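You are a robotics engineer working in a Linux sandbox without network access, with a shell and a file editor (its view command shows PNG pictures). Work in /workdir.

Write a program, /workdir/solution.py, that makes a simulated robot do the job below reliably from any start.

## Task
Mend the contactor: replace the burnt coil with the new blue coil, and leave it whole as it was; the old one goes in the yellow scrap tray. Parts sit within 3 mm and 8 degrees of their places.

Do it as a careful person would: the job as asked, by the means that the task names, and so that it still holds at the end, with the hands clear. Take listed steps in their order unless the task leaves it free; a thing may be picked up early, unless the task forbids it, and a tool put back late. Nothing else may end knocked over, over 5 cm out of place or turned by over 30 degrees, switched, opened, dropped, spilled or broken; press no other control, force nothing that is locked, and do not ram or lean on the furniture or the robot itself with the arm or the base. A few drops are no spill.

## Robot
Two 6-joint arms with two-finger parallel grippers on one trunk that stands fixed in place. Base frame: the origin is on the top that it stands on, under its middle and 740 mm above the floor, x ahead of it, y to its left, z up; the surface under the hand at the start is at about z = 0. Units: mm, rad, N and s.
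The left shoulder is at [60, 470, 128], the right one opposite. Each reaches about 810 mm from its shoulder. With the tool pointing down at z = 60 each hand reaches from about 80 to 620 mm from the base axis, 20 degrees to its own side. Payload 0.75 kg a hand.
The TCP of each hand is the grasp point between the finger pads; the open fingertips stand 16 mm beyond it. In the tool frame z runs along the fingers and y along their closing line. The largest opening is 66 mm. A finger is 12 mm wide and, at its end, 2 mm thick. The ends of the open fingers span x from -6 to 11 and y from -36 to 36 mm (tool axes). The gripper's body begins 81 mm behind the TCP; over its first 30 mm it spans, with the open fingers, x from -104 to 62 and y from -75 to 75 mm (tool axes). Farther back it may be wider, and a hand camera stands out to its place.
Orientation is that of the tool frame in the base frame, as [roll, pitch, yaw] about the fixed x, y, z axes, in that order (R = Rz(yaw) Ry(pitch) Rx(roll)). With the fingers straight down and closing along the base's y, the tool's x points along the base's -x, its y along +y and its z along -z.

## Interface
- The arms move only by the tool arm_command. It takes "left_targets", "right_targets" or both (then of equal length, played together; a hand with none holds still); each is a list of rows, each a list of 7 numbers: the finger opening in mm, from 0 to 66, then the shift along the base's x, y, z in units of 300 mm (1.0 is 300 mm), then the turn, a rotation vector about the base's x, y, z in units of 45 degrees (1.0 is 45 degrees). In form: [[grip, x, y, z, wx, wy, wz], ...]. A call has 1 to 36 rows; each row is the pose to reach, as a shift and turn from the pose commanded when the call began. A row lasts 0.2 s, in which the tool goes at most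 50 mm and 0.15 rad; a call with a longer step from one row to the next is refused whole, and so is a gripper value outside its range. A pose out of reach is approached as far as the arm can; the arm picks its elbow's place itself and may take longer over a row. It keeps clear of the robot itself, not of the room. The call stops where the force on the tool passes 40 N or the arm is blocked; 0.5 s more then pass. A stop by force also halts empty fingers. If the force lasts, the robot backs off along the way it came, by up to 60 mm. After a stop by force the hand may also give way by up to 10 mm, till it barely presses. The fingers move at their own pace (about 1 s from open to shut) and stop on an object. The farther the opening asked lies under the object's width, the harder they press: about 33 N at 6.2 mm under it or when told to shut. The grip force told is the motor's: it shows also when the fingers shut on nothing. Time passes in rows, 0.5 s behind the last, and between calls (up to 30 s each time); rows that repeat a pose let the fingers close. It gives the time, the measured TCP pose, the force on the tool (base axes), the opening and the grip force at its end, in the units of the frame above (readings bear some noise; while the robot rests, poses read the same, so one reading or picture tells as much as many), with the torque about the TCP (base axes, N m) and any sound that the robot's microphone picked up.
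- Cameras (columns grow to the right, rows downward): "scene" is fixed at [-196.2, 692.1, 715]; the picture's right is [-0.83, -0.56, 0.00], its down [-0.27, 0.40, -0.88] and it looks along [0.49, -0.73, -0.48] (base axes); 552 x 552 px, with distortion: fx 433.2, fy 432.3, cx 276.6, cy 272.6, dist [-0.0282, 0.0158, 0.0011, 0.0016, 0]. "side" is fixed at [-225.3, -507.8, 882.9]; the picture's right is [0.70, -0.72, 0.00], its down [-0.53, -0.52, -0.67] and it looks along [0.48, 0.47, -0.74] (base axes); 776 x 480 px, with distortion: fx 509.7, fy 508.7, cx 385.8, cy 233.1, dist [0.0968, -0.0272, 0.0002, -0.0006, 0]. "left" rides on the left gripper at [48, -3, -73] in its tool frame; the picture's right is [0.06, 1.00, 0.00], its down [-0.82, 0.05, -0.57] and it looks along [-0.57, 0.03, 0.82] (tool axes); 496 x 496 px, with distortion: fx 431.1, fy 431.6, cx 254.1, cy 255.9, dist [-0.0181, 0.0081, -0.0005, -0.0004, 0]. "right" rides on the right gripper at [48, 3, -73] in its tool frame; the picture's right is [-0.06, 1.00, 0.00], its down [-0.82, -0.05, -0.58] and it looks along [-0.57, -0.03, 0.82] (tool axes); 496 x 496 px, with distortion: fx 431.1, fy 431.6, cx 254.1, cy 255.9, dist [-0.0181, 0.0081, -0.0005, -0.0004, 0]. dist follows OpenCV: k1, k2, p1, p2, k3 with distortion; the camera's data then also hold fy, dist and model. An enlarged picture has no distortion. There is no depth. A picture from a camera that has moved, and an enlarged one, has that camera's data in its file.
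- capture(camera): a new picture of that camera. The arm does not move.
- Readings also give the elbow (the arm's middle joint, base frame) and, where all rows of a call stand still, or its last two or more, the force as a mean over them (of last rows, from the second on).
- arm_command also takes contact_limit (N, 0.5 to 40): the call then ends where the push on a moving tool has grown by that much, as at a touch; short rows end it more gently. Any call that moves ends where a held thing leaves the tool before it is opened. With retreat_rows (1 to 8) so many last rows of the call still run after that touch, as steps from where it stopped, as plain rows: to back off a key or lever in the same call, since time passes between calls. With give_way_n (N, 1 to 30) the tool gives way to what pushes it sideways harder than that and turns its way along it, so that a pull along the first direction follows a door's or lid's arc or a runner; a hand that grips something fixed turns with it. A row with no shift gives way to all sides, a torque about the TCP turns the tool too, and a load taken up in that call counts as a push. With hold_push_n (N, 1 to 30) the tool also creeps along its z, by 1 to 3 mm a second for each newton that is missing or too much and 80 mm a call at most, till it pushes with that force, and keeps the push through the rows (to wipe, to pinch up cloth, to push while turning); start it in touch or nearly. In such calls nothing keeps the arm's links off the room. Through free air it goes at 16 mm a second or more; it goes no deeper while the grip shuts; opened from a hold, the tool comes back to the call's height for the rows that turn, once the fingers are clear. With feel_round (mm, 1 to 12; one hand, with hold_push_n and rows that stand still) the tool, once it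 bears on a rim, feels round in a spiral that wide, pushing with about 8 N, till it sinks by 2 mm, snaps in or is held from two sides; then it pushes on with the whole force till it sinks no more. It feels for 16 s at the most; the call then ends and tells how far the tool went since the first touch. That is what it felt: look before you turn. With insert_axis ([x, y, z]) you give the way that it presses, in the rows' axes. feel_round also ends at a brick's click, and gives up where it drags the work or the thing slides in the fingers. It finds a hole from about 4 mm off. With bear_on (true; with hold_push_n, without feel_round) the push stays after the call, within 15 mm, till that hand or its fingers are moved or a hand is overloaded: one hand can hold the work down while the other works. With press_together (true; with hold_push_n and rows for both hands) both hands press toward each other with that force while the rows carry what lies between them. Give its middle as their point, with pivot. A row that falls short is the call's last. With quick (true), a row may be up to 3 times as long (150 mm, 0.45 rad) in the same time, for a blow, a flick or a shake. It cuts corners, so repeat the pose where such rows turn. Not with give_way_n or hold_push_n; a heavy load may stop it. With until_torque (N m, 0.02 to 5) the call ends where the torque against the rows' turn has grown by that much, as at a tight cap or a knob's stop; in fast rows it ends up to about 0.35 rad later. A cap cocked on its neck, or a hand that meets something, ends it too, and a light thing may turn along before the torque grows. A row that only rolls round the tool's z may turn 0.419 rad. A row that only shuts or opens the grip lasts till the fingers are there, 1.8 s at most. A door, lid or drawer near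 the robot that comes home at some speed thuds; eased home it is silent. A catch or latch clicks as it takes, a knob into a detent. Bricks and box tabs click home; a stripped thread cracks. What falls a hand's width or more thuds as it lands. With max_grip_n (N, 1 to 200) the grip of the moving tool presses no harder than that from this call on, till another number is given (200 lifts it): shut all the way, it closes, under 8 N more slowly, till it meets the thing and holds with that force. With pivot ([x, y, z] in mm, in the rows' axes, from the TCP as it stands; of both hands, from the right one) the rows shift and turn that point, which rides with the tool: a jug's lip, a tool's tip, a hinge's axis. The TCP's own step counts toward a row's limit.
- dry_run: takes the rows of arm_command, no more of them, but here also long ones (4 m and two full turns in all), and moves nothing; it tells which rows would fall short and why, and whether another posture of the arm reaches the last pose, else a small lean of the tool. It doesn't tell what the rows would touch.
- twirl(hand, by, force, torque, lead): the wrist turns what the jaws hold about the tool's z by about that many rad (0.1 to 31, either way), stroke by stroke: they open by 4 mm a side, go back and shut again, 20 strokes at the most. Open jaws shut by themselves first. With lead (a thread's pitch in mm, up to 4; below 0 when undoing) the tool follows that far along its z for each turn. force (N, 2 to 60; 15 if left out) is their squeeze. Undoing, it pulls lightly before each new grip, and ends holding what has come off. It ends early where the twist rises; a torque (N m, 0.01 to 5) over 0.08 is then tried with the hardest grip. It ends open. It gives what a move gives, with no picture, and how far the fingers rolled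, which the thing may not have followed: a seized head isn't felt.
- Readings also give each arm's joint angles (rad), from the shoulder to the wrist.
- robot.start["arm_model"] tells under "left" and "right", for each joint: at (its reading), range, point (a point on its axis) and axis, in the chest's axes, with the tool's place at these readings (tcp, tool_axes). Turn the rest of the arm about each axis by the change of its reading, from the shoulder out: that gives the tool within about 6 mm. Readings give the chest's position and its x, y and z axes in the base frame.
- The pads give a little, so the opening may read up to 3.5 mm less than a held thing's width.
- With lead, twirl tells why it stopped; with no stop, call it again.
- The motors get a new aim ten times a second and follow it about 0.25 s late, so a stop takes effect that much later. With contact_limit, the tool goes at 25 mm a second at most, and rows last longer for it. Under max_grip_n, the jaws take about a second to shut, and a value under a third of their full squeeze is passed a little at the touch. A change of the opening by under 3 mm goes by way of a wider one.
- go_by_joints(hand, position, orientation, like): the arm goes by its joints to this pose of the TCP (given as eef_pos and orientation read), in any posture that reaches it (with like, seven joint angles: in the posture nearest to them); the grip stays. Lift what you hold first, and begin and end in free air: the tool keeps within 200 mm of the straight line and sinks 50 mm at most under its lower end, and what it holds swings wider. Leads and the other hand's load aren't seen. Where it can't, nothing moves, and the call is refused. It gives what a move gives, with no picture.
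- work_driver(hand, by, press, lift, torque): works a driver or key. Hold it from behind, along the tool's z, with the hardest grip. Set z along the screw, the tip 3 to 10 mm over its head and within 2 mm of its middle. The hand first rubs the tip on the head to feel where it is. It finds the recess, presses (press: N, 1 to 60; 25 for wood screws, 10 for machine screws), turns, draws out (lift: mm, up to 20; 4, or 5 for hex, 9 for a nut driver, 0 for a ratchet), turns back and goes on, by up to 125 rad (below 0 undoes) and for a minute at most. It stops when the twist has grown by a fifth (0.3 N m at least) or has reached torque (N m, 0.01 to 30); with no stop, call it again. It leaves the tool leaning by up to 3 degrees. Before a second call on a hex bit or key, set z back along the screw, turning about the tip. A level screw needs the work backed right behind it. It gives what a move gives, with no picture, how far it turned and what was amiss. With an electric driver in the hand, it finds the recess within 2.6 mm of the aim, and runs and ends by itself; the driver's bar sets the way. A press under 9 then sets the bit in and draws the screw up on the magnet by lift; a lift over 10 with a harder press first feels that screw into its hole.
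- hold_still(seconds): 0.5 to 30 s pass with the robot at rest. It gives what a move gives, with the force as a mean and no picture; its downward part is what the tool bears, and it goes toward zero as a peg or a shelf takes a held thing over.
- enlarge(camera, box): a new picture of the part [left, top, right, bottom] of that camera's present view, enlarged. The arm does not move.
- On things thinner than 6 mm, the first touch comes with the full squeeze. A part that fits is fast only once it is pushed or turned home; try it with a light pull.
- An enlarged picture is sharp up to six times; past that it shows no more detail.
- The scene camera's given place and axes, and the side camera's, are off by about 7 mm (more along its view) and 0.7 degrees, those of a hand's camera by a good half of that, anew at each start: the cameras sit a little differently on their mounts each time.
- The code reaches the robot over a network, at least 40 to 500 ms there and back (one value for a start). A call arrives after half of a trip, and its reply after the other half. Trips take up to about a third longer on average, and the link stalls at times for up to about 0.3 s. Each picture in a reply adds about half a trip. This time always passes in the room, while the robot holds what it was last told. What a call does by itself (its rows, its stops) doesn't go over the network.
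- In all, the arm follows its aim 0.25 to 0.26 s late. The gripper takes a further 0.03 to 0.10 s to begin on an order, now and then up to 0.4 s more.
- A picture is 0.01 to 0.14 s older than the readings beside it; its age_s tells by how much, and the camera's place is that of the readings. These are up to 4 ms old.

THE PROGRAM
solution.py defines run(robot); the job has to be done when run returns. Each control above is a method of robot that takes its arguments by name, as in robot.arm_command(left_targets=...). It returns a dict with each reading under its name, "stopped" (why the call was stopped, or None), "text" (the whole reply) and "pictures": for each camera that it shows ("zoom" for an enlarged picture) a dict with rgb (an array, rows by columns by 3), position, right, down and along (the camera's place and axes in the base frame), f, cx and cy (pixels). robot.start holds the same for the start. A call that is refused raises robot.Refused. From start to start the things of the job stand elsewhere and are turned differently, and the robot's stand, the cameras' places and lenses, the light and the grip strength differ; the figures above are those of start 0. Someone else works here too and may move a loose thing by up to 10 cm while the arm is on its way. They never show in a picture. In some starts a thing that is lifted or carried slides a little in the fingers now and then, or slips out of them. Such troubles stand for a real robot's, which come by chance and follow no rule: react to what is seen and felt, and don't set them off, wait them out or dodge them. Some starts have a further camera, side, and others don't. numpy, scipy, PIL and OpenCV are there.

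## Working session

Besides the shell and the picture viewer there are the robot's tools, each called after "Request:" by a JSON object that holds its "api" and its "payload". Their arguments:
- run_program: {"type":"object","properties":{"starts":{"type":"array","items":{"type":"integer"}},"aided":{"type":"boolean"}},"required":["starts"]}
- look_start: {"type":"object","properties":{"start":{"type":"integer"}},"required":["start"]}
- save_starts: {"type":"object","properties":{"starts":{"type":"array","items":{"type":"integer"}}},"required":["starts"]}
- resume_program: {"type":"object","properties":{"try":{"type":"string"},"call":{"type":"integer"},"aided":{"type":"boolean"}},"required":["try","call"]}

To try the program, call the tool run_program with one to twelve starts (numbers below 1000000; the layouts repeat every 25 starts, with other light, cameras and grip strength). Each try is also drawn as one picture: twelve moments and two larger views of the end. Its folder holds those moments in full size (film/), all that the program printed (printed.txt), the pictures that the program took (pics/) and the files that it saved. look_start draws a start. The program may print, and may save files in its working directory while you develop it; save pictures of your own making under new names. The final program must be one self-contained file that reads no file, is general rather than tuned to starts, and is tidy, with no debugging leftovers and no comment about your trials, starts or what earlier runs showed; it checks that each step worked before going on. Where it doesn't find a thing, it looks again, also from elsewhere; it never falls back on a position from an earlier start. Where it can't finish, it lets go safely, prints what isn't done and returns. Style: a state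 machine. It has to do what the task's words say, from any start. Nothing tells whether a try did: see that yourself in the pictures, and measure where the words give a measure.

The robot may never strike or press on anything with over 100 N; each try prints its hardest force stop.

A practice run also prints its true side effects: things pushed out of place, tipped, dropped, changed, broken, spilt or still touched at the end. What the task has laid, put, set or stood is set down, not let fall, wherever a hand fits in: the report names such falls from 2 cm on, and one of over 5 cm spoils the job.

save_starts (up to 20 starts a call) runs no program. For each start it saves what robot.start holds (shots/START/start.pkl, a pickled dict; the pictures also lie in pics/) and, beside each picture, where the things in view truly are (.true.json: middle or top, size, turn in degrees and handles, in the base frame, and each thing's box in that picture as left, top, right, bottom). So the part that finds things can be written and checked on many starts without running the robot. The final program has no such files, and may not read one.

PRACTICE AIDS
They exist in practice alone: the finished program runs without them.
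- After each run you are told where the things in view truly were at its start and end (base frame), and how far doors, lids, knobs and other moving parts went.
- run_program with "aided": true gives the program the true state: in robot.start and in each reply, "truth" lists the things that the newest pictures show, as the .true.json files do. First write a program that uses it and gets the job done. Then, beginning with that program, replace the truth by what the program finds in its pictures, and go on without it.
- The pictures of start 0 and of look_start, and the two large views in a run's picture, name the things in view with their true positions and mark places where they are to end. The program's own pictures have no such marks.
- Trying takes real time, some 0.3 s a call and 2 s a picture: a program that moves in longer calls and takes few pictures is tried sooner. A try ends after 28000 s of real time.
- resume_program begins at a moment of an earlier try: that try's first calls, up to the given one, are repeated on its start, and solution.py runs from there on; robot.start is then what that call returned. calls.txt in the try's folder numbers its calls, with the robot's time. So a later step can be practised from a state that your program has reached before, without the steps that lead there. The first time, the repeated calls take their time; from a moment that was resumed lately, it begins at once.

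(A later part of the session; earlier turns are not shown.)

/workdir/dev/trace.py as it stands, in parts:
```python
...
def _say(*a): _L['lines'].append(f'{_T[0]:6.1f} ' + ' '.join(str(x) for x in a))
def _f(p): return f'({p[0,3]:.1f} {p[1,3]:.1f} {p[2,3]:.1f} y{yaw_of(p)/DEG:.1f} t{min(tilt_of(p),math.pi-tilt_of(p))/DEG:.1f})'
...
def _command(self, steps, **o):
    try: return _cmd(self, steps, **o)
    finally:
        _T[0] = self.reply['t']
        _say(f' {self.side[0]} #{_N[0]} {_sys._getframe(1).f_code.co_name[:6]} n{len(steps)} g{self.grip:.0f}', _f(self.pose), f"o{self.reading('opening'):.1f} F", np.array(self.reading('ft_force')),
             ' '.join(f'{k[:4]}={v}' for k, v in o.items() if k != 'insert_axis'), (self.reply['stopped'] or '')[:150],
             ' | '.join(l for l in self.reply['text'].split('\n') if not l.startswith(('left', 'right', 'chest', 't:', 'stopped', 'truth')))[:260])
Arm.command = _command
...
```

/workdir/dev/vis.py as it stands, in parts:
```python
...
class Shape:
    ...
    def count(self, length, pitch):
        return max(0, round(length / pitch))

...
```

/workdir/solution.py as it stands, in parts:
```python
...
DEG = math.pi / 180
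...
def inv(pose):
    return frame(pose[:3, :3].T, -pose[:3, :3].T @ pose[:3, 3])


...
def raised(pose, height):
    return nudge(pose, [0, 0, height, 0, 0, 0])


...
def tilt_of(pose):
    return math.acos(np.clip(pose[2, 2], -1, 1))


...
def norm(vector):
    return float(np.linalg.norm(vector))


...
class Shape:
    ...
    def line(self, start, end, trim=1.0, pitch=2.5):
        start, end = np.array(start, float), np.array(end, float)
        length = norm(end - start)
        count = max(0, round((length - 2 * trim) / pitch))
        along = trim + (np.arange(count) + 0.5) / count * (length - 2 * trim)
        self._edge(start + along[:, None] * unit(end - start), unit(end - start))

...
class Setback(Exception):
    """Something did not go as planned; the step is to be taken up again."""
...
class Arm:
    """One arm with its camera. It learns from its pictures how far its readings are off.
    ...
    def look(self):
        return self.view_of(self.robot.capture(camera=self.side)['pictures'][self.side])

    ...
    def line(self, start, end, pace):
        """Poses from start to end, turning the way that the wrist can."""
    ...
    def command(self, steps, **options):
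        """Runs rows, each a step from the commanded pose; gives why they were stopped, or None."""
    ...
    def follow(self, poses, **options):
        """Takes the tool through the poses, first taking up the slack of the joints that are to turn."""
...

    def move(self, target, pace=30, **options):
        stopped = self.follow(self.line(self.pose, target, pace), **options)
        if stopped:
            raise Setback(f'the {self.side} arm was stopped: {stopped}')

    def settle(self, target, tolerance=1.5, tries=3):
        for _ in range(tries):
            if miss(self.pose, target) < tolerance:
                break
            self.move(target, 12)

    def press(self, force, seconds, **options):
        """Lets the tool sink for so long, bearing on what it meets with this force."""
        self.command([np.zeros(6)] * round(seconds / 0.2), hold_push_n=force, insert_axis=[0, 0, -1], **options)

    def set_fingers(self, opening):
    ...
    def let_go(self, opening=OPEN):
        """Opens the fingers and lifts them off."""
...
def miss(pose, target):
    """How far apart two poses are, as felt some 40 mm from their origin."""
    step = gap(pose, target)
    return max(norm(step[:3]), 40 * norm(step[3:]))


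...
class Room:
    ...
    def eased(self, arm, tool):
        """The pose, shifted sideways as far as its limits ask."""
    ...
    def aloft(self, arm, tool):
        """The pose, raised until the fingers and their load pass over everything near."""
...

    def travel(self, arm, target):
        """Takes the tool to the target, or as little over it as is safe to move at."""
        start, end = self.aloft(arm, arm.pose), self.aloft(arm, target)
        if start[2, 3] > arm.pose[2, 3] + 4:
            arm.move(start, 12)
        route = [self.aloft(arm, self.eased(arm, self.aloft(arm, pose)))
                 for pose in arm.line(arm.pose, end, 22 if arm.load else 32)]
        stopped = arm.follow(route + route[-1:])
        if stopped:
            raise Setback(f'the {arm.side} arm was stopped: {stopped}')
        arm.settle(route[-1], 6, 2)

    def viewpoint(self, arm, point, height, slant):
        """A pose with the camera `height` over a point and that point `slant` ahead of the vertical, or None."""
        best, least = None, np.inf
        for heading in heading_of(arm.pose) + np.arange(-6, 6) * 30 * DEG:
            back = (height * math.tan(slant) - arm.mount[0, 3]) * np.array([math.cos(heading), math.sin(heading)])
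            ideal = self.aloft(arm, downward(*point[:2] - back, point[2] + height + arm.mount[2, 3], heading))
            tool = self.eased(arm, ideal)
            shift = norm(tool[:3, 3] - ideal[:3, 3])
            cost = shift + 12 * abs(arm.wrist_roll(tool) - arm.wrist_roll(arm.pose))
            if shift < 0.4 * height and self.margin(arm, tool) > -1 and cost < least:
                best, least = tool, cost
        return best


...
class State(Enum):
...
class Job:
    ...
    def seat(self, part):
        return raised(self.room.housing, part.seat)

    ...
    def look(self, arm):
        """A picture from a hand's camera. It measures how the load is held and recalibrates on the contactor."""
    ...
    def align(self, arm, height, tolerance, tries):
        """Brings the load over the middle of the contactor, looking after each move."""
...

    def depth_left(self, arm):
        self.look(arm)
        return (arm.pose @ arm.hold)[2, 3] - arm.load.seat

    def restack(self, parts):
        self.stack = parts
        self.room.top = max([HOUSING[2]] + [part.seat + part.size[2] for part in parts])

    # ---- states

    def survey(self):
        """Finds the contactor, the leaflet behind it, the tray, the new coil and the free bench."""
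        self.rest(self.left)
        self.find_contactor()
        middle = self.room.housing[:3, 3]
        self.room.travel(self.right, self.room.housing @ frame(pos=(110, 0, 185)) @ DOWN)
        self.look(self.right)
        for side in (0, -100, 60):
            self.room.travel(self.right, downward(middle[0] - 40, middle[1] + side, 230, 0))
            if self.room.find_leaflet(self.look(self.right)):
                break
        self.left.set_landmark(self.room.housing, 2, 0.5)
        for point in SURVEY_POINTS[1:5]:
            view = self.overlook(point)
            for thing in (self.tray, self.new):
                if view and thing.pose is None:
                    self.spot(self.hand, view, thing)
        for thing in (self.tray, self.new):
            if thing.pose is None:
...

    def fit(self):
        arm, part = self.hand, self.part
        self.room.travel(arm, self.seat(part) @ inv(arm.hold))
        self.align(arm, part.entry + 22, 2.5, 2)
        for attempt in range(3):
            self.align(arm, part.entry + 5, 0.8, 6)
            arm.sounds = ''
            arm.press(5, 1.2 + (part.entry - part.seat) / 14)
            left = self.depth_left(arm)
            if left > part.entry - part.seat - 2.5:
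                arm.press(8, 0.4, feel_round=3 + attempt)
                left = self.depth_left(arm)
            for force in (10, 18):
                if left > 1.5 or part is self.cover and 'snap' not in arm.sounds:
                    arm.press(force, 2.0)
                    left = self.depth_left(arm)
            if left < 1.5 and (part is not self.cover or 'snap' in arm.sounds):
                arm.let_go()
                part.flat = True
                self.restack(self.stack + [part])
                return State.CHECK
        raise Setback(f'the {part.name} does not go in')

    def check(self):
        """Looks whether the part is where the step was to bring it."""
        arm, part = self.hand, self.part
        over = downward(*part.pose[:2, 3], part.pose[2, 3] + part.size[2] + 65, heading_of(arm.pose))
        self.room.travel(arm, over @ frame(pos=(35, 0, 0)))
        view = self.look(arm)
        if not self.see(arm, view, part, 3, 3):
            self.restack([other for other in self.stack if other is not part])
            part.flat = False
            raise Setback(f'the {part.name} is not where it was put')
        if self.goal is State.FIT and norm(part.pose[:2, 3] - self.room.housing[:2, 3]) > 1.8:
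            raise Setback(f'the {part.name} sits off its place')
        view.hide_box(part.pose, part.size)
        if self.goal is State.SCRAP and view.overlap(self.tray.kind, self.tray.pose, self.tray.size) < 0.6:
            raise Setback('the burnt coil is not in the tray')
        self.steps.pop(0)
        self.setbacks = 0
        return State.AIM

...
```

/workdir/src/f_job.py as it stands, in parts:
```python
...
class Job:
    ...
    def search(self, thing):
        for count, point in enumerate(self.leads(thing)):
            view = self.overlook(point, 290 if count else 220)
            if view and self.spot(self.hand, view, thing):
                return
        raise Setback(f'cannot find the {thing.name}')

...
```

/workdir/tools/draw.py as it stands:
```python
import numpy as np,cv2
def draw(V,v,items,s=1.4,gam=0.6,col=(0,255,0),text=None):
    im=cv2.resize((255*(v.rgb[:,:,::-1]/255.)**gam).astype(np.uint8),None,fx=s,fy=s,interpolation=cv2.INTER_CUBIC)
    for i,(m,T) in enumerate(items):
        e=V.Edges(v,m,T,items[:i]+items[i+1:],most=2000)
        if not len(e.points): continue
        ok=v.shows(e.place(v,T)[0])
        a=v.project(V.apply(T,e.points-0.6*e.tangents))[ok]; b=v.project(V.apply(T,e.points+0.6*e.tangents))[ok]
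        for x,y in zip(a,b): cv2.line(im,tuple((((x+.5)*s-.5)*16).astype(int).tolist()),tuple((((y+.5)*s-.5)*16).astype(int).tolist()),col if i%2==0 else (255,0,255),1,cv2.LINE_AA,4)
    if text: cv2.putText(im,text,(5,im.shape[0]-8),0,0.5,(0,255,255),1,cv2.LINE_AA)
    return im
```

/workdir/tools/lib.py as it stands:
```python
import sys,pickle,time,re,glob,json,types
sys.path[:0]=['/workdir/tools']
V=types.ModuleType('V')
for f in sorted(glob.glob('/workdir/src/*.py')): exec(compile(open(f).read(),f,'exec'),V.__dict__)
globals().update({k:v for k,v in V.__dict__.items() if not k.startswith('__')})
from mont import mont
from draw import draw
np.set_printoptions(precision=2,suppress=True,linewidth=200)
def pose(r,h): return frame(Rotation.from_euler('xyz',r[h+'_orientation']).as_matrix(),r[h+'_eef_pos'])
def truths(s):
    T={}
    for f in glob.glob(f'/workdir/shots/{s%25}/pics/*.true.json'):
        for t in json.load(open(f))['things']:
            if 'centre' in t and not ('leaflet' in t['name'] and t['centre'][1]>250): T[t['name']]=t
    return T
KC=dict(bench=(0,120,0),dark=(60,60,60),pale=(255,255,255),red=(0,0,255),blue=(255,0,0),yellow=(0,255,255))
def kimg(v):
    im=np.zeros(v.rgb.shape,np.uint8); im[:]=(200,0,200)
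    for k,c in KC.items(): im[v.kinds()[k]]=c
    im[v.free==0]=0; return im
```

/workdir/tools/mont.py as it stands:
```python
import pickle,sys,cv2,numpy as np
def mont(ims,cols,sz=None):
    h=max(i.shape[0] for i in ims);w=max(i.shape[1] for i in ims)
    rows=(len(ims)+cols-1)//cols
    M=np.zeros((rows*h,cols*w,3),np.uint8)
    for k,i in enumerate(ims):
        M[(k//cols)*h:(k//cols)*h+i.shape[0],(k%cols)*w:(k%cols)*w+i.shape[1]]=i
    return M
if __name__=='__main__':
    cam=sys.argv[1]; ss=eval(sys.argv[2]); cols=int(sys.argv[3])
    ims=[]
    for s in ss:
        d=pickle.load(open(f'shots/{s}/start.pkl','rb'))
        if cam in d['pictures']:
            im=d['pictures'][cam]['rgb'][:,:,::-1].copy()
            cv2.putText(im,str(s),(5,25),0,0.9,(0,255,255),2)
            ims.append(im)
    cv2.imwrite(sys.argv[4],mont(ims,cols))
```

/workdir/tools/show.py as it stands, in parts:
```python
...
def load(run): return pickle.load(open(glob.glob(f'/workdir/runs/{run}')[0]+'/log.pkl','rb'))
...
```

```bash
cd /workdir && grep -E '#24[1-3] ' runs/013_start36/trace.txt | cut -c1-400; cat > tools/ins.py <<'E'
from lib import *
# per insertion: the load's offset from the housing after each move
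for d in sorted(glob.glob(f'/workdir/runs/{sys.argv[1]}*')):
    out=None; H=None; print(d.split('/')[-1]); pend=None
    for l in open(d+'/trace.txt').read().split('\n')+['== x']:
        if '== ' in l:
            if out: print(out,f'{t-t0:.0f}s')
            out=None
            if '== FIT' in l: name={'new':'new','ret':'retainer','arm':'armature','arc':'cover'}[l.split('FIT ')[1][:3]]; out=f'  {name[:3]}:'; t0=float(l[:6])
        elif out and (m:=re.search(r' [rl] #\d+ (\w+)',l)): t=float(l[:6]); kind='F' if 'feel=' in l else 'P'+re.search(r'hold=(\d+)',l)[1] if 'hold=' in l else ''
        elif out and (m:=re.search(r'v\d+ (\w+) ([\d.]+)/\d+ \((\S+) (\S+) (\S+) y(\S+) t(\S+)\)',l)):
            v=[float(x) for x in m.groups()[1:]]
            if m[1]==name: pend=v
            elif m[1]=='housing' and pend:
                if pend[3]<float(sys.argv[2] if len(sys.argv)>2 else 99) and pend[3]<dict(new=55,retainer=55,armature=75.5,cover=85.2)[name]+12:
                    out+=f' {kind}[{pend[1]-v[1]:.1f} {pend[2]-v[2]:.1f} {pend[3]-v[3]:.0f}'+(f' t{pend[5]:.0f}' if pend[5]>1.5 else '')+']'
                pend=None
E
cd tools; python ins.py 013 | cut -c1-260
```

```text
 385.2  r #241 follow n7 g0 (372.5 13.6 133.6 y-87.9 t1.9) o53.1 F [ 0.6  0.5 -0.4]   
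 386.3  r #242 follow n8 g0 (368.4 11.0 118.8 y-88.0 t0.5) o53.1 F [ 3.5  5.1 -0.7]   
 389.6  r #243 follow n12 g0 (251.6 -64.0 127.8 y-90.7 t0.7) o53.3 F [ 3.   5.2 -0.8]   
013_start26
  new: [0.5 -0.6 60] P5[0.3 0.7 20] 19s
  ret: [-0.3 0.1 60] P5[0.0 0.6 45] 20s
  arm: [-0.5 -0.5 77] [-0.4 -0.8 78] [0.7 1.1 82] [0.2 -0.8 83] [-0.1 0.1 82] P5[1.0 2.9 76] F[0.8 3.3 70 t9] P10[0.9 3.6 70 t10] P18[1.0 3.7 70 t10] [-0.3 -0.6 67 t4] [-0.2 0.4 80] P5[0.7 3.2 76 t2] F[0.4 3.4 71 t8] P10[0.5 3.8 69 t10] P18[0.5 4.0 70 t10] [0.
  cov: 21s
013_start27
  new: [-0.4 0.1 61] P5[0.2 1.5 19] 18s
  ret: [0.0 0.8 61] P5[0.3 0.6 46] 16s
  arm: [0.1 -0.7 82] P5[0.0 -0.5 61] 17s
  cov: 30s
013_start29
  new: [0.1 0.0 60] P5[0.4 0.6 20] 17s
  ret: 5s
013_start31
  new: [-0.7 -0.6 61] [-0.6 0.2 60] P5[-0.1 1.1 20] 19s
  ret: [0.4 0.0 59] P5[0.3 0.1 46] 15s
  arm: [-1.3 0.8 81] [0.3 -0.9 78] [0.4 -0.8 78] [-0.2 -0.6 79] P5[1.2 3.5 75 t2] F[1.2 3.4 70 t9] P10[1.2 3.6 69 t10] P18[1.2 4.1 69 t10] [-0.5 0.3 66 t6] [0.4 -1.4 77] [0.4 -0.2 80] P5[1.5 3.1 75 t2] F[0.8 3.5 70 t9] P10[0.8 4.0 69 t10] P18[0.9 3.9 70 t10] [
  arm: [0.5 -0.4 81] P5[0.4 -0.6 61] 16s
  cov: 18s
013_start33
  new: [0.6 1.6 57] [-0.4 -1.2 59] [0.0 -0.8 60] [0.0 0.9 61] P5[1.3 4.2 55] F[0.3 1.5 19] 38s
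  ret: [-1.2 -1.8 59] [-0.2 2.1 60] [0.9 -0.5 58] [0.6 -1.0 59] [-0.1 0.4 60] P5[0.6 0.5 47] 28s
  arm: [0.0 0.5 84] [-0.3 1.4 80] [0.4 0.0 80] P5[0.6 1.0 60] 30s
  cov: 25s
013_start34
  new: [-0.9 0.4 59] [-2.2 -0.8 55] [0.0 -2.3 58] [1.4 0.3 61] [1.0 2.0 61] [-0.2 -1.4 59] P5[0.0 0.9 20 t2] 28s
  ret: [0.3 -1.5 60] [0.1 -0.6 58] P5[1.2 2.0 54] F[-0.4 -0.5 46 t2] 27s
  arm: [0.0 -0.5 80] P5[0.2 0.0 61] 19s
  cov: 21s
013_start35
  new: [-1.0 -1.5 59] [-0.3 0.7 60] P5[1.4 2.7 54] F[0.3 0.6 20] 28s
  ret: [-0.2 -0.7 59] P5[0.6 0.5 45] 14s
  arm: [-0.1 -0.2 83] [-1.1 -0.8 83] [0.1 0.5 80] P5[0.4 1.0 61] 20s
  cov: 16s
013_start36
  new: [-0.1 0.1 60] P5[-0.1 1.5 20] 19s
  ret: [-0.4 0.2 60] P5[-0.2 0.4 46] 17s
  arm: [-1.0 -1.4 85] [1.4 0.3 80] [0.2 0.3 80] P5[0.3 0.7 61] 24s
  cov: 27s
```

```bash
cd /workdir && sed -n 238,246p runs/013_start36/calls.txt | cut -c1-400; python - <<'E'
import re,glob
for d in sorted(glob.glob('runs/01[23]*')):
    T={int(l.split()[0]):float(l.split()[1]) for l in open(d+'/calls.txt') if l[0].isdigit()}
    for l in open(d+'/trace.txt'):
        m=re.search(r'#(\d+) (\w+) n(\d+)',l)
        if m and int(m[1])>1 and int(m[1])-1 in T and int(m[1]) in T:
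            dt=T[int(m[1])]-T[int(m[1])-1]
            if dt<0.2*int(m[3])+0.4: print(d,round(dt,1),l[:150].rstrip())
E
```

```text
238 379.8 s arm_command
239 381.6 s arm_command
240 382.0 s capture
241 385.2 s arm_command
242 386.3 s arm_command
243 389.6 s arm_command
244 390.6 s arm_command
245 391.7 s arm_command
246 392.0 s capture
runs/013_start36 1.1  386.3  r #242 follow n8 g0 (368.4 11.0 118.8 y-88.0 t0.5) o53.1 F [ 3.5  5.1 -0.7]
```

```bash
cd /workdir && cat > tools/sub.py <<'E'
def sub(path, old, new, cnt=1):
    s=open(path).read(); assert s.count(old)>=1, (path, old[:70]); open(path,'w').write(s.replace(old,new,cnt))
def between(path, start, end, new):
    s=open(path).read(); i=s.index(start); j=s.index(end,i) if end else len(s); open(path,'w').write(s[:i]+new+s[j:])
A,B,C,D,E,F=[f'/workdir/src/{n}.py' for n in 'a_geom b_shapes c_vision d_arm e_room f_job'.split()]
E
python - <<'X'
import sys; sys.path.insert(0,'tools')
from sub import *
between(E,'    def travel(self','    def viewpoint','''    def travel(self, arm, target):
        """Takes the tool to the target, or as little over it as is safe to move at."""
        end = self.aloft(arm, self.eased(arm, self.aloft(arm, target)))
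        for _ in range(3):
            start = self.aloft(arm, arm.pose)
            if start[2, 3] > arm.pose[2, 3] + 4:
                arm.go([self.eased(arm, pose) for pose in arm.line(arm.pose, start, 12)])
            route = [self.aloft(arm, self.eased(arm, self.aloft(arm, pose)))
                     for pose in arm.line(arm.pose, end, 22 if arm.load else 32)]
            arm.go(route + [end])
            if miss(arm.pose, end) < 25:
                break
        arm.settle(end, 6, 2)

''')
sub(D,'''    def move(self, target, pace=30, **options):
        stopped = self.follow(self.line(self.pose, target, pace), **options)
        if stopped:
            raise Setback(f'the {self.side} arm was stopped: {stopped}')
''','''    def go(self, poses):
        stopped = self.follow(poses)
        if stopped:
            raise Setback(f'the {self.side} arm was stopped: {stopped}')

    def move(self, target, pace):
        self.go(self.line(self.pose, target, pace))
''')
sub(D,'''    def press(self, force, seconds, **options):
        """Lets the tool sink for so long, bearing on what it meets with this force."""
        self.command([np.zeros(6)] * round(seconds / 0.2), hold_push_n=force, insert_axis=[0, 0, -1], **options)
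''','''    def press(self, force, seconds, over=None, **options):
        """Lets the tool sink for so long, bearing on what it meets with this force; it may slide over to a pose."""
        rows, options = round(seconds / 0.2), dict(options, hold_push_n=force, insert_axis=[0, 0, -1])
        if over is None:
            self.command([np.zeros(6)] * rows, **options)
        else:
            self.follow([raised(over, self.pose[2, 3] - over[2, 3] - 1)] * rows, **options)
''')
between(F,'    def depth_left','    def restack','''    def depth_left(self, arm):
        self.look(arm)
        return (arm.pose @ arm.hold)[2, 3] - arm.load.seat

    def enter(self, arm):
        """Works the load past the rim at its entry; tells whether it is in."""
        part = arm.load
        rim = part.entry - part.seat - 2.5
        arm.move(raised(self.room.housing, part.entry - 5) @ inv(arm.hold), 5)
        for _ in range(4):
            if self.depth_left(arm) < rim:
                return tilt_of(arm.pose @ arm.hold) < 4 * DEG
            arm.press(3, 1.2, self.seat(part) @ inv(arm.hold))
        if self.depth_left(arm) > rim and part.size[0] < 60:
            arm.press(8, 0.4, feel_round=4)
        return self.depth_left(arm) < rim

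    def press_home(self, arm):
        """Presses the load down to its seat, where the cover has to snap in; tells whether it got there."""
        left = (arm.pose @ arm.hold)[2, 3] - arm.load.seat
        for force in (5, 10, 18):
            arm.press(force, 1.6 + max(left, 0) / 14)
            left = self.depth_left(arm)
            if left < 1.5 and (arm.load is not self.cover or 'snap' in arm.sounds):
                return True
        return False

''')
between(F,'    def fit(self)','    def check(self)','''    def fit(self):
        arm, part = self.hand, self.part
        self.room.travel(arm, self.seat(part) @ inv(arm.hold))
        self.look(arm)
        for _ in range(3):
            self.align(arm, part.entry + 18, 2.5, 2)
            self.align(arm, part.entry + 5, 1.0, 4)
            arm.sounds = ''
            if self.enter(arm) and self.press_home(arm):
                arm.let_go()
                part.flat = True
                self.restack(self.stack + [part])
                return State.CHECK
        raise Setback(f'the {part.name} does not go in')

''')
sub('dev/trace.py',"if not l.startswith(('left', 'right', 'chest', 't:', 'stopped', 'truth'))","if not l.startswith(('left_', 'right_', 'chest', 't:', 'stopped', 'truth'))")
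open('dev/drop.py','w').write('''

# ==== practice only: lets a part fall on the way, to try the recovery
_DROP = dict(rng=None, armed=None, p=0.5, left=3)
_cmd2 = Arm.command
def _dropping(self, steps, **o):
    d = _DROP
    if d['rng'] is None: d['rng'] = np.random.default_rng(int(abs(self.robot.start['right_ft_force'][0] * 977 + self.robot.start['right_eef_pos'][0] * 1310)))
    if not self.load: d['armed'] = None
    elif d['armed'] is None:
        d['armed'] = d['rng'].uniform(15, 260) if d['left'] and d['rng'].random() < d['p'] else 1e9
    if self.load and not o:
        way = np.cumsum([norm(b[:3] - a[:3]) for a, b in zip([np.zeros(6)] + list(steps), steps)])
        if way[-1] > d['armed']:
            k = int((way > d['armed']).argmax()); d['left'] -= 1; d['armed'] = 1e9
            steps = list(steps) + [steps[-1]] * 2
            rows = [[float(v) for v in (self.grip if i < k else 66, *s[:3] / 300, *s[3:] / (45 * DEG))] for i, s in enumerate(steps[:k + 4])]
            self.reply = self.robot.arm_command(**{f'{self.side}_targets': rows})
            _say('DROP', self.load.name, _f(self.pose @ self.hold))
            if 'thud' in self.reply['text']: _say('thud')
            self.slack[:] = 0
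            _cmd2(self, [np.array([0, 0, 25., 0, 0, 0])] * 2) if False else None
            lost, self.load = self.load, None; self.grip = 66
            lost.pose, lost.flat = self.pose @ self.hold, False
            raise Setback(f'the {lost.name} slipped out of the fingers')
        d['armed'] -= way[-1]
    return _cmd2(self, steps, **o)
Arm.command = _dropping
MOST_SETBACKS = 3
''')
X
cat > build.sh <<'E'
#!/bin/bash
cd /workdir; cat src/*.py > solution.py
[ "$1" = final ] || cat dev/trace.py >> solution.py
[ "$1" = drop ] && cat dev/drop.py >> solution.py
python -m py_compile solution.py && wc -l solution.py
E
sed -i "s/_sys._getframe(1).f_code.co_name\[:6\]/'cmd'/" dev/trace.py; ./build.sh drop
```

```text
1551 solution.py
```

Request:
{"api": "run_program", "payload": {"starts": [38,40,41,43,44,45], "aided": true}}

```text
start 38: the program ran to its end; ended at 427 s after 320 calls; force stops 0; side effects: none; picture: runs/014_start38/film.png
truly, at the start (base frame, mm): new blue coil middle [101.0, -61.0, 13.0], turned 16.0 degrees; white coil retainer middle [250.0, -70.0, 51.0], turned -90.0 degrees; grey arc cover middle [250.0, -70.0, 90.0], turned -90.0 degrees; burnt coil middle [250.0, -70.0, 33.0], turned -90.0 degrees; scrap tray top [267.0, -281.0, 4.0], turned -124.0 degrees; clear fuse cover middle [320.0, 330.0, 18.0], turned -90.0 degrees; yellow scrap tray middle [267.0, -281.0, 15.0], turned -124.0 degrees; leaflet middle [554.0, 510.0, 133.0], turned -90.0 degrees; green fuse middle [220.0, 317.0, 15.0], turned -90.0 degrees; clear fuse cover middle [320.0, 270.0, 18.0], turned -90.0 degrees; red fuse middle [220.0, 271.0, 15.0], turned -90.0 degrees; leaflet middle [536.0, -116.0, 133.0], turned -87.0 degrees; clear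 fuse cover middle [320.0, 210.0, 18.0], turned -90.0 degrees; insulating tape middle [495.0, -400.0, 10.0], turned 90.0 degrees; green fuse middle [220.0, 225.0, 15.0], turned -90.0 degrees
truly, at the end (base frame, mm): new blue coil middle [249.0, -70.0, 33.0], turned 90.0 degrees; white coil retainer middle [251.0, -69.0, 51.0], turned -90.0 degrees; grey arc cover middle [250.0, -70.0, 90.0], turned -90.0 degrees; burnt coil middle [269.0, -284.0, 17.0], turned -123.0 degrees; scrap tray top [267.0, -281.0, 4.0], turned -124.0 degrees; clear fuse cover middle [320.0, 330.0, 18.0], turned -90.0 degrees; green fuse middle [220.0, 317.0, 15.0], turned -90.0 degrees; clear fuse cover middle [320.0, 270.0, 18.0], turned -90.0 degrees; yellow scrap tray middle [267.0, -281.0, 15.0], turned -124.0 degrees; red fuse middle [220.0, 271.0, 15.0], turned -90.0 degrees; clear fuse cover middle [320.0, 210.0, 18.0], turned -90.0 degrees; insulating tape middle [495.0, -400.0, 10.0], turned 90.0 degrees; green fuse middle [220.0, 225.0, 15.0], turned -90.0 degrees; leaflet middle [554.0, 510.0, 133.0], turned -90.0 degrees; marker pen middle [595.0, -470.0, 9.0], turned 115.0 degrees; leaflet middle [536.0, -116.0, 133.0], turned -87.0 degrees
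PARK: the new coil slipped out of the fingers
FIT: the new coil slipped out of the fingers
FIT: the new coil slipped out of the fingers
The contactor is mended and the burnt coil lies in the scrap tray.

start 40: the program ran to its end; ended at 362 s after 290 calls; force stops 0; side effects: none; picture: runs/014_start40/film.png
truly, at the start (base frame, mm): new blue coil middle [152.0, 4.0, 13.0], turned -86.0 degrees; white coil retainer middle [250.0, -70.0, 51.0], turned -90.0 degrees; grey arc cover middle [250.0, -70.0, 90.0], turned -90.0 degrees; burnt coil middle [250.0, -70.0, 33.0], turned -90.0 degrees; scrap tray top [267.0, -311.0, 4.0], turned -102.0 degrees; leaflet middle [554.0, 510.0, 133.0], turned -90.0 degrees; yellow scrap tray middle [267.0, -311.0, 15.0], turned -102.0 degrees; clear fuse cover middle [320.0, 330.0, 18.0], turned -90.0 degrees; insulating tape middle [495.0, -400.0, 10.0], turned 90.0 degrees; clear fuse cover middle [320.0, 270.0, 18.0], turned -90.0 degrees; green fuse middle [220.0, 317.0, 15.0], turned -90.0 degrees; red fuse middle [220.0, 271.0, 15.0], turned -90.0 degrees; clear fuse cover middle [320.0, 210.0, 18.0], turned -90.0 degrees; marker pen middle [595.0, -470.0, 9.0], turned 115.0 degrees; green fuse middle [220.0, 225.0, 15.0], turned -90.0 degrees; leaflet middle [546.0, -47.0, 133.0], turned -91.0 degrees
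truly, at the end (base frame, mm): new blue coil middle [250.0, -69.0, 33.0], turned -90.0 degrees; white coil retainer middle [250.0, -69.0, 51.0], turned -90.0 degrees; grey arc cover middle [250.0, -70.0, 90.0], turned -90.0 degrees; burnt coil middle [268.0, -311.0, 17.0], turned -102.0 degrees; scrap tray top [267.0, -311.0, 4.0], turned -102.0 degrees; clear fuse cover middle [320.0, 330.0, 18.0], turned -90.0 degrees; yellow scrap tray middle [267.0, -311.0, 15.0], turned -102.0 degrees; green fuse middle [220.0, 317.0, 15.0], turned -90.0 degrees; clear fuse cover middle [320.0, 270.0, 18.0], turned -90.0 degrees; clear fuse cover middle [320.0, 210.0, 18.0], turned -90.0 degrees; insulating tape middle [495.0, -400.0, 10.0], turned 90.0 degrees; green fuse middle [220.0, 225.0, 15.0], turned -90.0 degrees; leaflet middle [554.0, 510.0, 133.0], turned -90.0 degrees; marker pen middle [595.0, -470.0, 9.0], turned 115.0 degrees; leaflet middle [546.0, -47.0, 133.0], turned -91.0 degrees
FIT: the new coil slipped out of the fingers
FIT: the retainer slipped out of the fingers
FIT: the retainer slipped out of the fingers
The contactor is mended and the burnt coil lies in the scrap tray.

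start 41: the program ran to its end; ended at 389 s after 205 calls; force stops 0; side effects: none; picture: runs/014_start41/film.png
truly, at the start (base frame, mm): new blue coil middle [148.0, -111.0, 13.0], turned 143.0 degrees; white coil retainer middle [250.0, -120.0, 51.0], turned -90.0 degrees; red armature middle [250.0, -120.0, 72.0], turned -90.0 degrees; grey arc cover middle [250.0, -120.0, 90.0], turned -90.0 degrees; burnt coil middle [250.0, -120.0, 33.0], turned -90.0 degrees; scrap tray top [145.0, -253.0, 4.0], turned -123.0 degrees; leaflet middle [554.0, 460.0, 133.0], turned -90.0 degrees; insulating tape middle [495.0, -450.0, 10.0], turned 90.0 degrees; clear fuse cover middle [320.0, 280.0, 18.0], turned -90.0 degrees; clear fuse cover middle [320.0, 220.0, 18.0], turned -90.0 degrees; green fuse middle [220.0, 267.0, 15.0], turned -90.0 degrees; marker pen middle [595.0, -520.0, 9.0], turned 115.0 degrees; yellow scrap tray middle [145.0, -253.0, 15.0], turned -123.0 degrees; red fuse middle [220.0, 221.0, 15.0], turned -90.0 degrees; clear fuse cover middle [320.0, 160.0, 18.0], turned -90.0 degrees; green fuse middle [220.0, 175.0, 15.0], turned -90.0 degrees
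truly, at the end (base frame, mm): new blue coil middle [148.0, -111.0, 13.0], turned 143.0 degrees; white coil retainer middle [250.0, -120.0, 51.0], turned -90.0 degrees; red armature middle [178.0, 21.0, 12.0], turned -157.0 degrees; grey arc cover middle [369.0, -122.0, 12.0], turned -89.0 degrees; burnt coil middle [250.0, -120.0, 33.0], turned -90.0 degrees; scrap tray top [145.0, -253.0, 4.0], turned -123.0 degrees; clear fuse cover middle [320.0, 280.0, 18.0], turned -90.0 degrees; green fuse middle [220.0, 267.0, 15.0], turned -90.0 degrees; clear fuse cover middle [320.0, 220.0, 18.0], turned -90.0 degrees; leaflet middle [554.0, 460.0, 133.0], turned -90.0 degrees; red fuse middle [220.0, 221.0, 15.0], turned -90.0 degrees; insulating tape middle [495.0, -450.0, 10.0], turned 90.0 degrees; yellow scrap tray middle [145.0, -253.0, 15.0], turned -123.0 degrees; clear fuse cover middle [320.0, 160.0, 18.0], turned -90.0 degrees; green fuse middle [220.0, 175.0, 15.0], turned -90.0 degrees; leaflet middle [543.0, -131.0, 133.0], turned -102.0 degrees
PARK: the armature slipped out of the fingers
RECOVER: cannot find the armature
RECOVER: cannot find the armature
RECOVER: cannot find the armature
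Not done: park the armature, park the retainer, scrap the burnt coil, fit the new coil, fit the retainer, fit the armature, fit the arc cover

start 43: the program ran to its end; ended at 390 s after 244 calls; force stops 0; side effects: none; picture: runs/014_start43/film.png
truly, at the start (base frame, mm): new blue coil middle [238.0, 76.0, 13.0], turned -6.0 degrees; white coil retainer middle [250.0, -70.0, 51.0], turned -90.0 degrees; red armature middle [250.0, -70.0, 72.0], turned -90.0 degrees; grey arc cover middle [250.0, -70.0, 90.0], turned -90.0 degrees; burnt coil middle [250.0, -70.0, 33.0], turned -90.0 degrees; scrap tray top [246.0, -267.0, 4.0], turned -69.0 degrees; leaflet middle [519.0, -54.0, 133.0], turned -76.0 degrees; clear fuse cover middle [320.0, 210.0, 18.0], turned -90.0 degrees; yellow scrap tray middle [246.0, -267.0, 15.0], turned -69.0 degrees; clear fuse cover middle [320.0, 270.0, 18.0], turned -90.0 degrees; green fuse middle [220.0, 225.0, 15.0], turned -90.0 degrees; insulating tape middle [495.0, -400.0, 10.0], turned 90.0 degrees; red fuse middle [220.0, 271.0, 15.0], turned -90.0 degrees; clear fuse cover middle [320.0, 330.0, 18.0], turned -90.0 degrees; green fuse middle [220.0, 317.0, 15.0], turned -90.0 degrees; marker pen middle [595.0, -470.0, 9.0], turned 115.0 degrees
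truly, at the end (base frame, mm): new blue coil middle [147.0, 56.0, 13.0], turned 89.0 degrees; white coil retainer middle [250.0, -70.0, 51.0], turned -90.0 degrees; red armature middle [250.0, -70.0, 72.0], turned -90.0 degrees; grey arc cover middle [372.0, -59.0, 12.0], turned -52.0 degrees; burnt coil middle [250.0, -70.0, 33.0], turned -90.0 degrees; scrap tray top [246.0, -267.0, 4.0], turned -69.0 degrees; clear fuse cover middle [320.0, 330.0, 18.0], turned -90.0 degrees; clear fuse cover middle [320.0, 270.0, 18.0], turned -90.0 degrees; green fuse middle [220.0, 317.0, 15.0], turned -90.0 degrees; red fuse middle [220.0, 271.0, 15.0], turned -90.0 degrees; yellow scrap tray middle [246.0, -267.0, 15.0], turned -69.0 degrees; insulating tape middle [495.0, -400.0, 10.0], turned 90.0 degrees; clear fuse cover middle [320.0, 210.0, 18.0], turned -90.0 degrees; leaflet middle [554.0, 510.0, 133.0], turned -90.0 degrees; green fuse middle [220.0, 225.0, 15.0], turned -90.0 degrees; marker pen middle [595.0, -470.0, 9.0], turned 115.0 degrees
PARK: the arc cover slipped out of the fingers
PARK: the arc cover slipped out of the fingers
FIND: cannot get a close look at the arc cover
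FIND: cannot find the arc cover
Not done: park the arc cover, park the armature, park the retainer, scrap the burnt coil, fit the new coil, fit the retainer, fit the armature, fit the arc cover

start 44: the program ran to its end; ended at 532 s after 313 calls; force stops 0; side effects: none; picture: runs/014_start44/film.png
truly, at the start (base frame, mm): new blue coil middle [322.0, 28.0, 13.0], turned -26.0 degrees; white coil retainer middle [250.0, -70.0, 51.0], turned -90.0 degrees; grey arc cover middle [250.0, -70.0, 90.0], turned -90.0 degrees; burnt coil middle [250.0, -70.0, 33.0], turned -90.0 degrees; scrap tray top [265.0, -266.0, 4.0], turned -85.0 degrees; leaflet middle [522.0, -33.0, 133.0], turned -96.0 degrees; clear fuse cover middle [320.0, 210.0, 18.0], turned -90.0 degrees; clear fuse cover middle [320.0, 270.0, 18.0], turned -90.0 degrees; green fuse middle [220.0, 225.0, 15.0], turned -90.0 degrees; yellow scrap tray middle [265.0, -266.0, 15.0], turned -85.0 degrees; red fuse middle [220.0, 271.0, 15.0], turned -90.0 degrees; clear fuse cover middle [320.0, 330.0, 18.0], turned -90.0 degrees; green fuse middle [220.0, 317.0, 15.0], turned -90.0 degrees; insulating tape middle [495.0, -400.0, 10.0], turned 90.0 degrees
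truly, at the end (base frame, mm): new blue coil middle [250.0, -70.0, 33.0], turned 90.0 degrees; white coil retainer middle [250.0, -70.0, 51.0], turned -90.0 degrees; grey arc cover middle [250.0, -70.0, 90.0], turned -90.0 degrees; burnt coil middle [266.0, -266.0, 17.0], turned -115.0 degrees; scrap tray top [265.0, -266.0, 4.0], turned -85.0 degrees; clear fuse cover middle [320.0, 330.0, 18.0], turned -90.0 degrees; green fuse middle [220.0, 317.0, 15.0], turned -90.0 degrees; clear fuse cover middle [320.0, 270.0, 18.0], turned -90.0 degrees; red fuse middle [220.0, 271.0, 15.0], turned -90.0 degrees; yellow scrap tray middle [265.0, -266.0, 15.0], turned -85.0 degrees; clear fuse cover middle [320.0, 210.0, 18.0], turned -90.0 degrees; green fuse middle [220.0, 225.0, 15.0], turned -90.0 degrees; insulating tape middle [495.0, -400.0, 10.0], turned 90.0 degrees; leaflet middle [554.0, 510.0, 133.0], turned -90.0 degrees; marker pen middle [595.0, -470.0, 9.0], turned 115.0 degrees
PARK: the arc cover slipped out of the fingers
PARK: the arc cover slipped out of the fingers
PARK: the arc cover slipped out of the fingers
The contactor is mended and the burnt coil lies in the scrap tray.

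start 45: the program ran to its end; ended at 591 s after 353 calls; force stops 0; side effects: none; picture: runs/014_start45/film.png
truly, at the start (base frame, mm): new blue coil middle [113.0, -78.0, 13.0], turned 61.0 degrees; white coil retainer middle [250.0, -120.0, 51.0], turned -90.0 degrees; grey arc cover middle [250.0, -120.0, 90.0], turned -90.0 degrees; burnt coil middle [250.0, -120.0, 33.0], turned -90.0 degrees; scrap tray top [298.0, -316.0, 4.0], turned -67.0 degrees; yellow scrap tray middle [298.0, -316.0, 15.0], turned -67.0 degrees; leaflet middle [554.0, 460.0, 133.0], turned -90.0 degrees; clear fuse cover middle [320.0, 280.0, 18.0], turned -90.0 degrees; green fuse middle [220.0, 267.0, 15.0], turned -90.0 degrees; clear fuse cover middle [320.0, 220.0, 18.0], turned -90.0 degrees; red fuse middle [220.0, 221.0, 15.0], turned -90.0 degrees; insulating tape middle [495.0, -450.0, 10.0], turned 90.0 degrees; leaflet middle [527.0, -37.0, 133.0], turned -84.0 degrees; green fuse middle [220.0, 175.0, 15.0], turned -90.0 degrees; clear fuse cover middle [320.0, 160.0, 18.0], turned -90.0 degrees
truly, at the end (base frame, mm): new blue coil middle [251.0, -119.0, 33.0], turned 91.0 degrees; white coil retainer middle [250.0, -120.0, 51.0], turned -90.0 degrees; red armature middle [251.0, -118.0, 72.0], turned -90.0 degrees; grey arc cover middle [250.0, -120.0, 90.0], turned -90.0 degrees; burnt coil middle [233.0, -223.0, 15.0], turned -117.0 degrees; scrap tray top [298.0, -316.0, 4.0], turned -67.0 degrees; yellow scrap tray middle [298.0, -316.0, 15.0], turned -67.0 degrees; clear fuse cover middle [320.0, 280.0, 18.0], turned -90.0 degrees; green fuse middle [220.0, 267.0, 15.0], turned -90.0 degrees; clear fuse cover middle [320.0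, 220.0, 18.0], turned -90.0 degrees; leaflet middle [554.0, 460.0, 133.0], turned -90.0 degrees; red fuse middle [220.0, 221.0, 15.0], turned -90.0 degrees; insulating tape middle [495.0, -450.0, 10.0], turned 90.0 degrees; clear fuse cover middle [320.0, 160.0, 18.0], turned -90.0 degrees; green fuse middle [220.0, 175.0, 15.0], turned -90.0 degrees; marker pen middle [595.0, -520.0, 9.0], turned 115.0 degrees
PARK: the arc cover slipped out of the fingers
PARK: the arc cover slipped out of the fingers
SCRAP: the burnt coil slipped out of the fingers
The contactor is mended and the burnt coil lies in the scrap tray.
```

```bash
cd /workdir; ls; cat build.sh; wc -l src/*.py; ls runs | tail -20
```

```text
__pycache__
build.sh
dev
pics
runs
shots
solution.py
src
src_v1
start0
tools
view
#!/bin/bash
cd /workdir; cat src/*.py > solution.py
[ "$1" = final ] || cat dev/trace.py >> solution.py
[ "$1" = drop ] && cat dev/drop.py >> solution.py
python -m py_compile solution.py && wc -l solution.py
   91 src/a_geom.py
  176 src/b_shapes.py
  293 src/c_vision.py
  226 src/d_arm.py
  151 src/e_room.py
  515 src/f_job.py
 1452 total
011_start2
011_start5
011_start7
011_start9
012_start5
012_start7
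013_start26
013_start27
013_start29
013_start31
013_start33
013_start34
013_start35
013_start36
014_start38
014_start40
014_start41
014_start43
014_start44
014_start45
```

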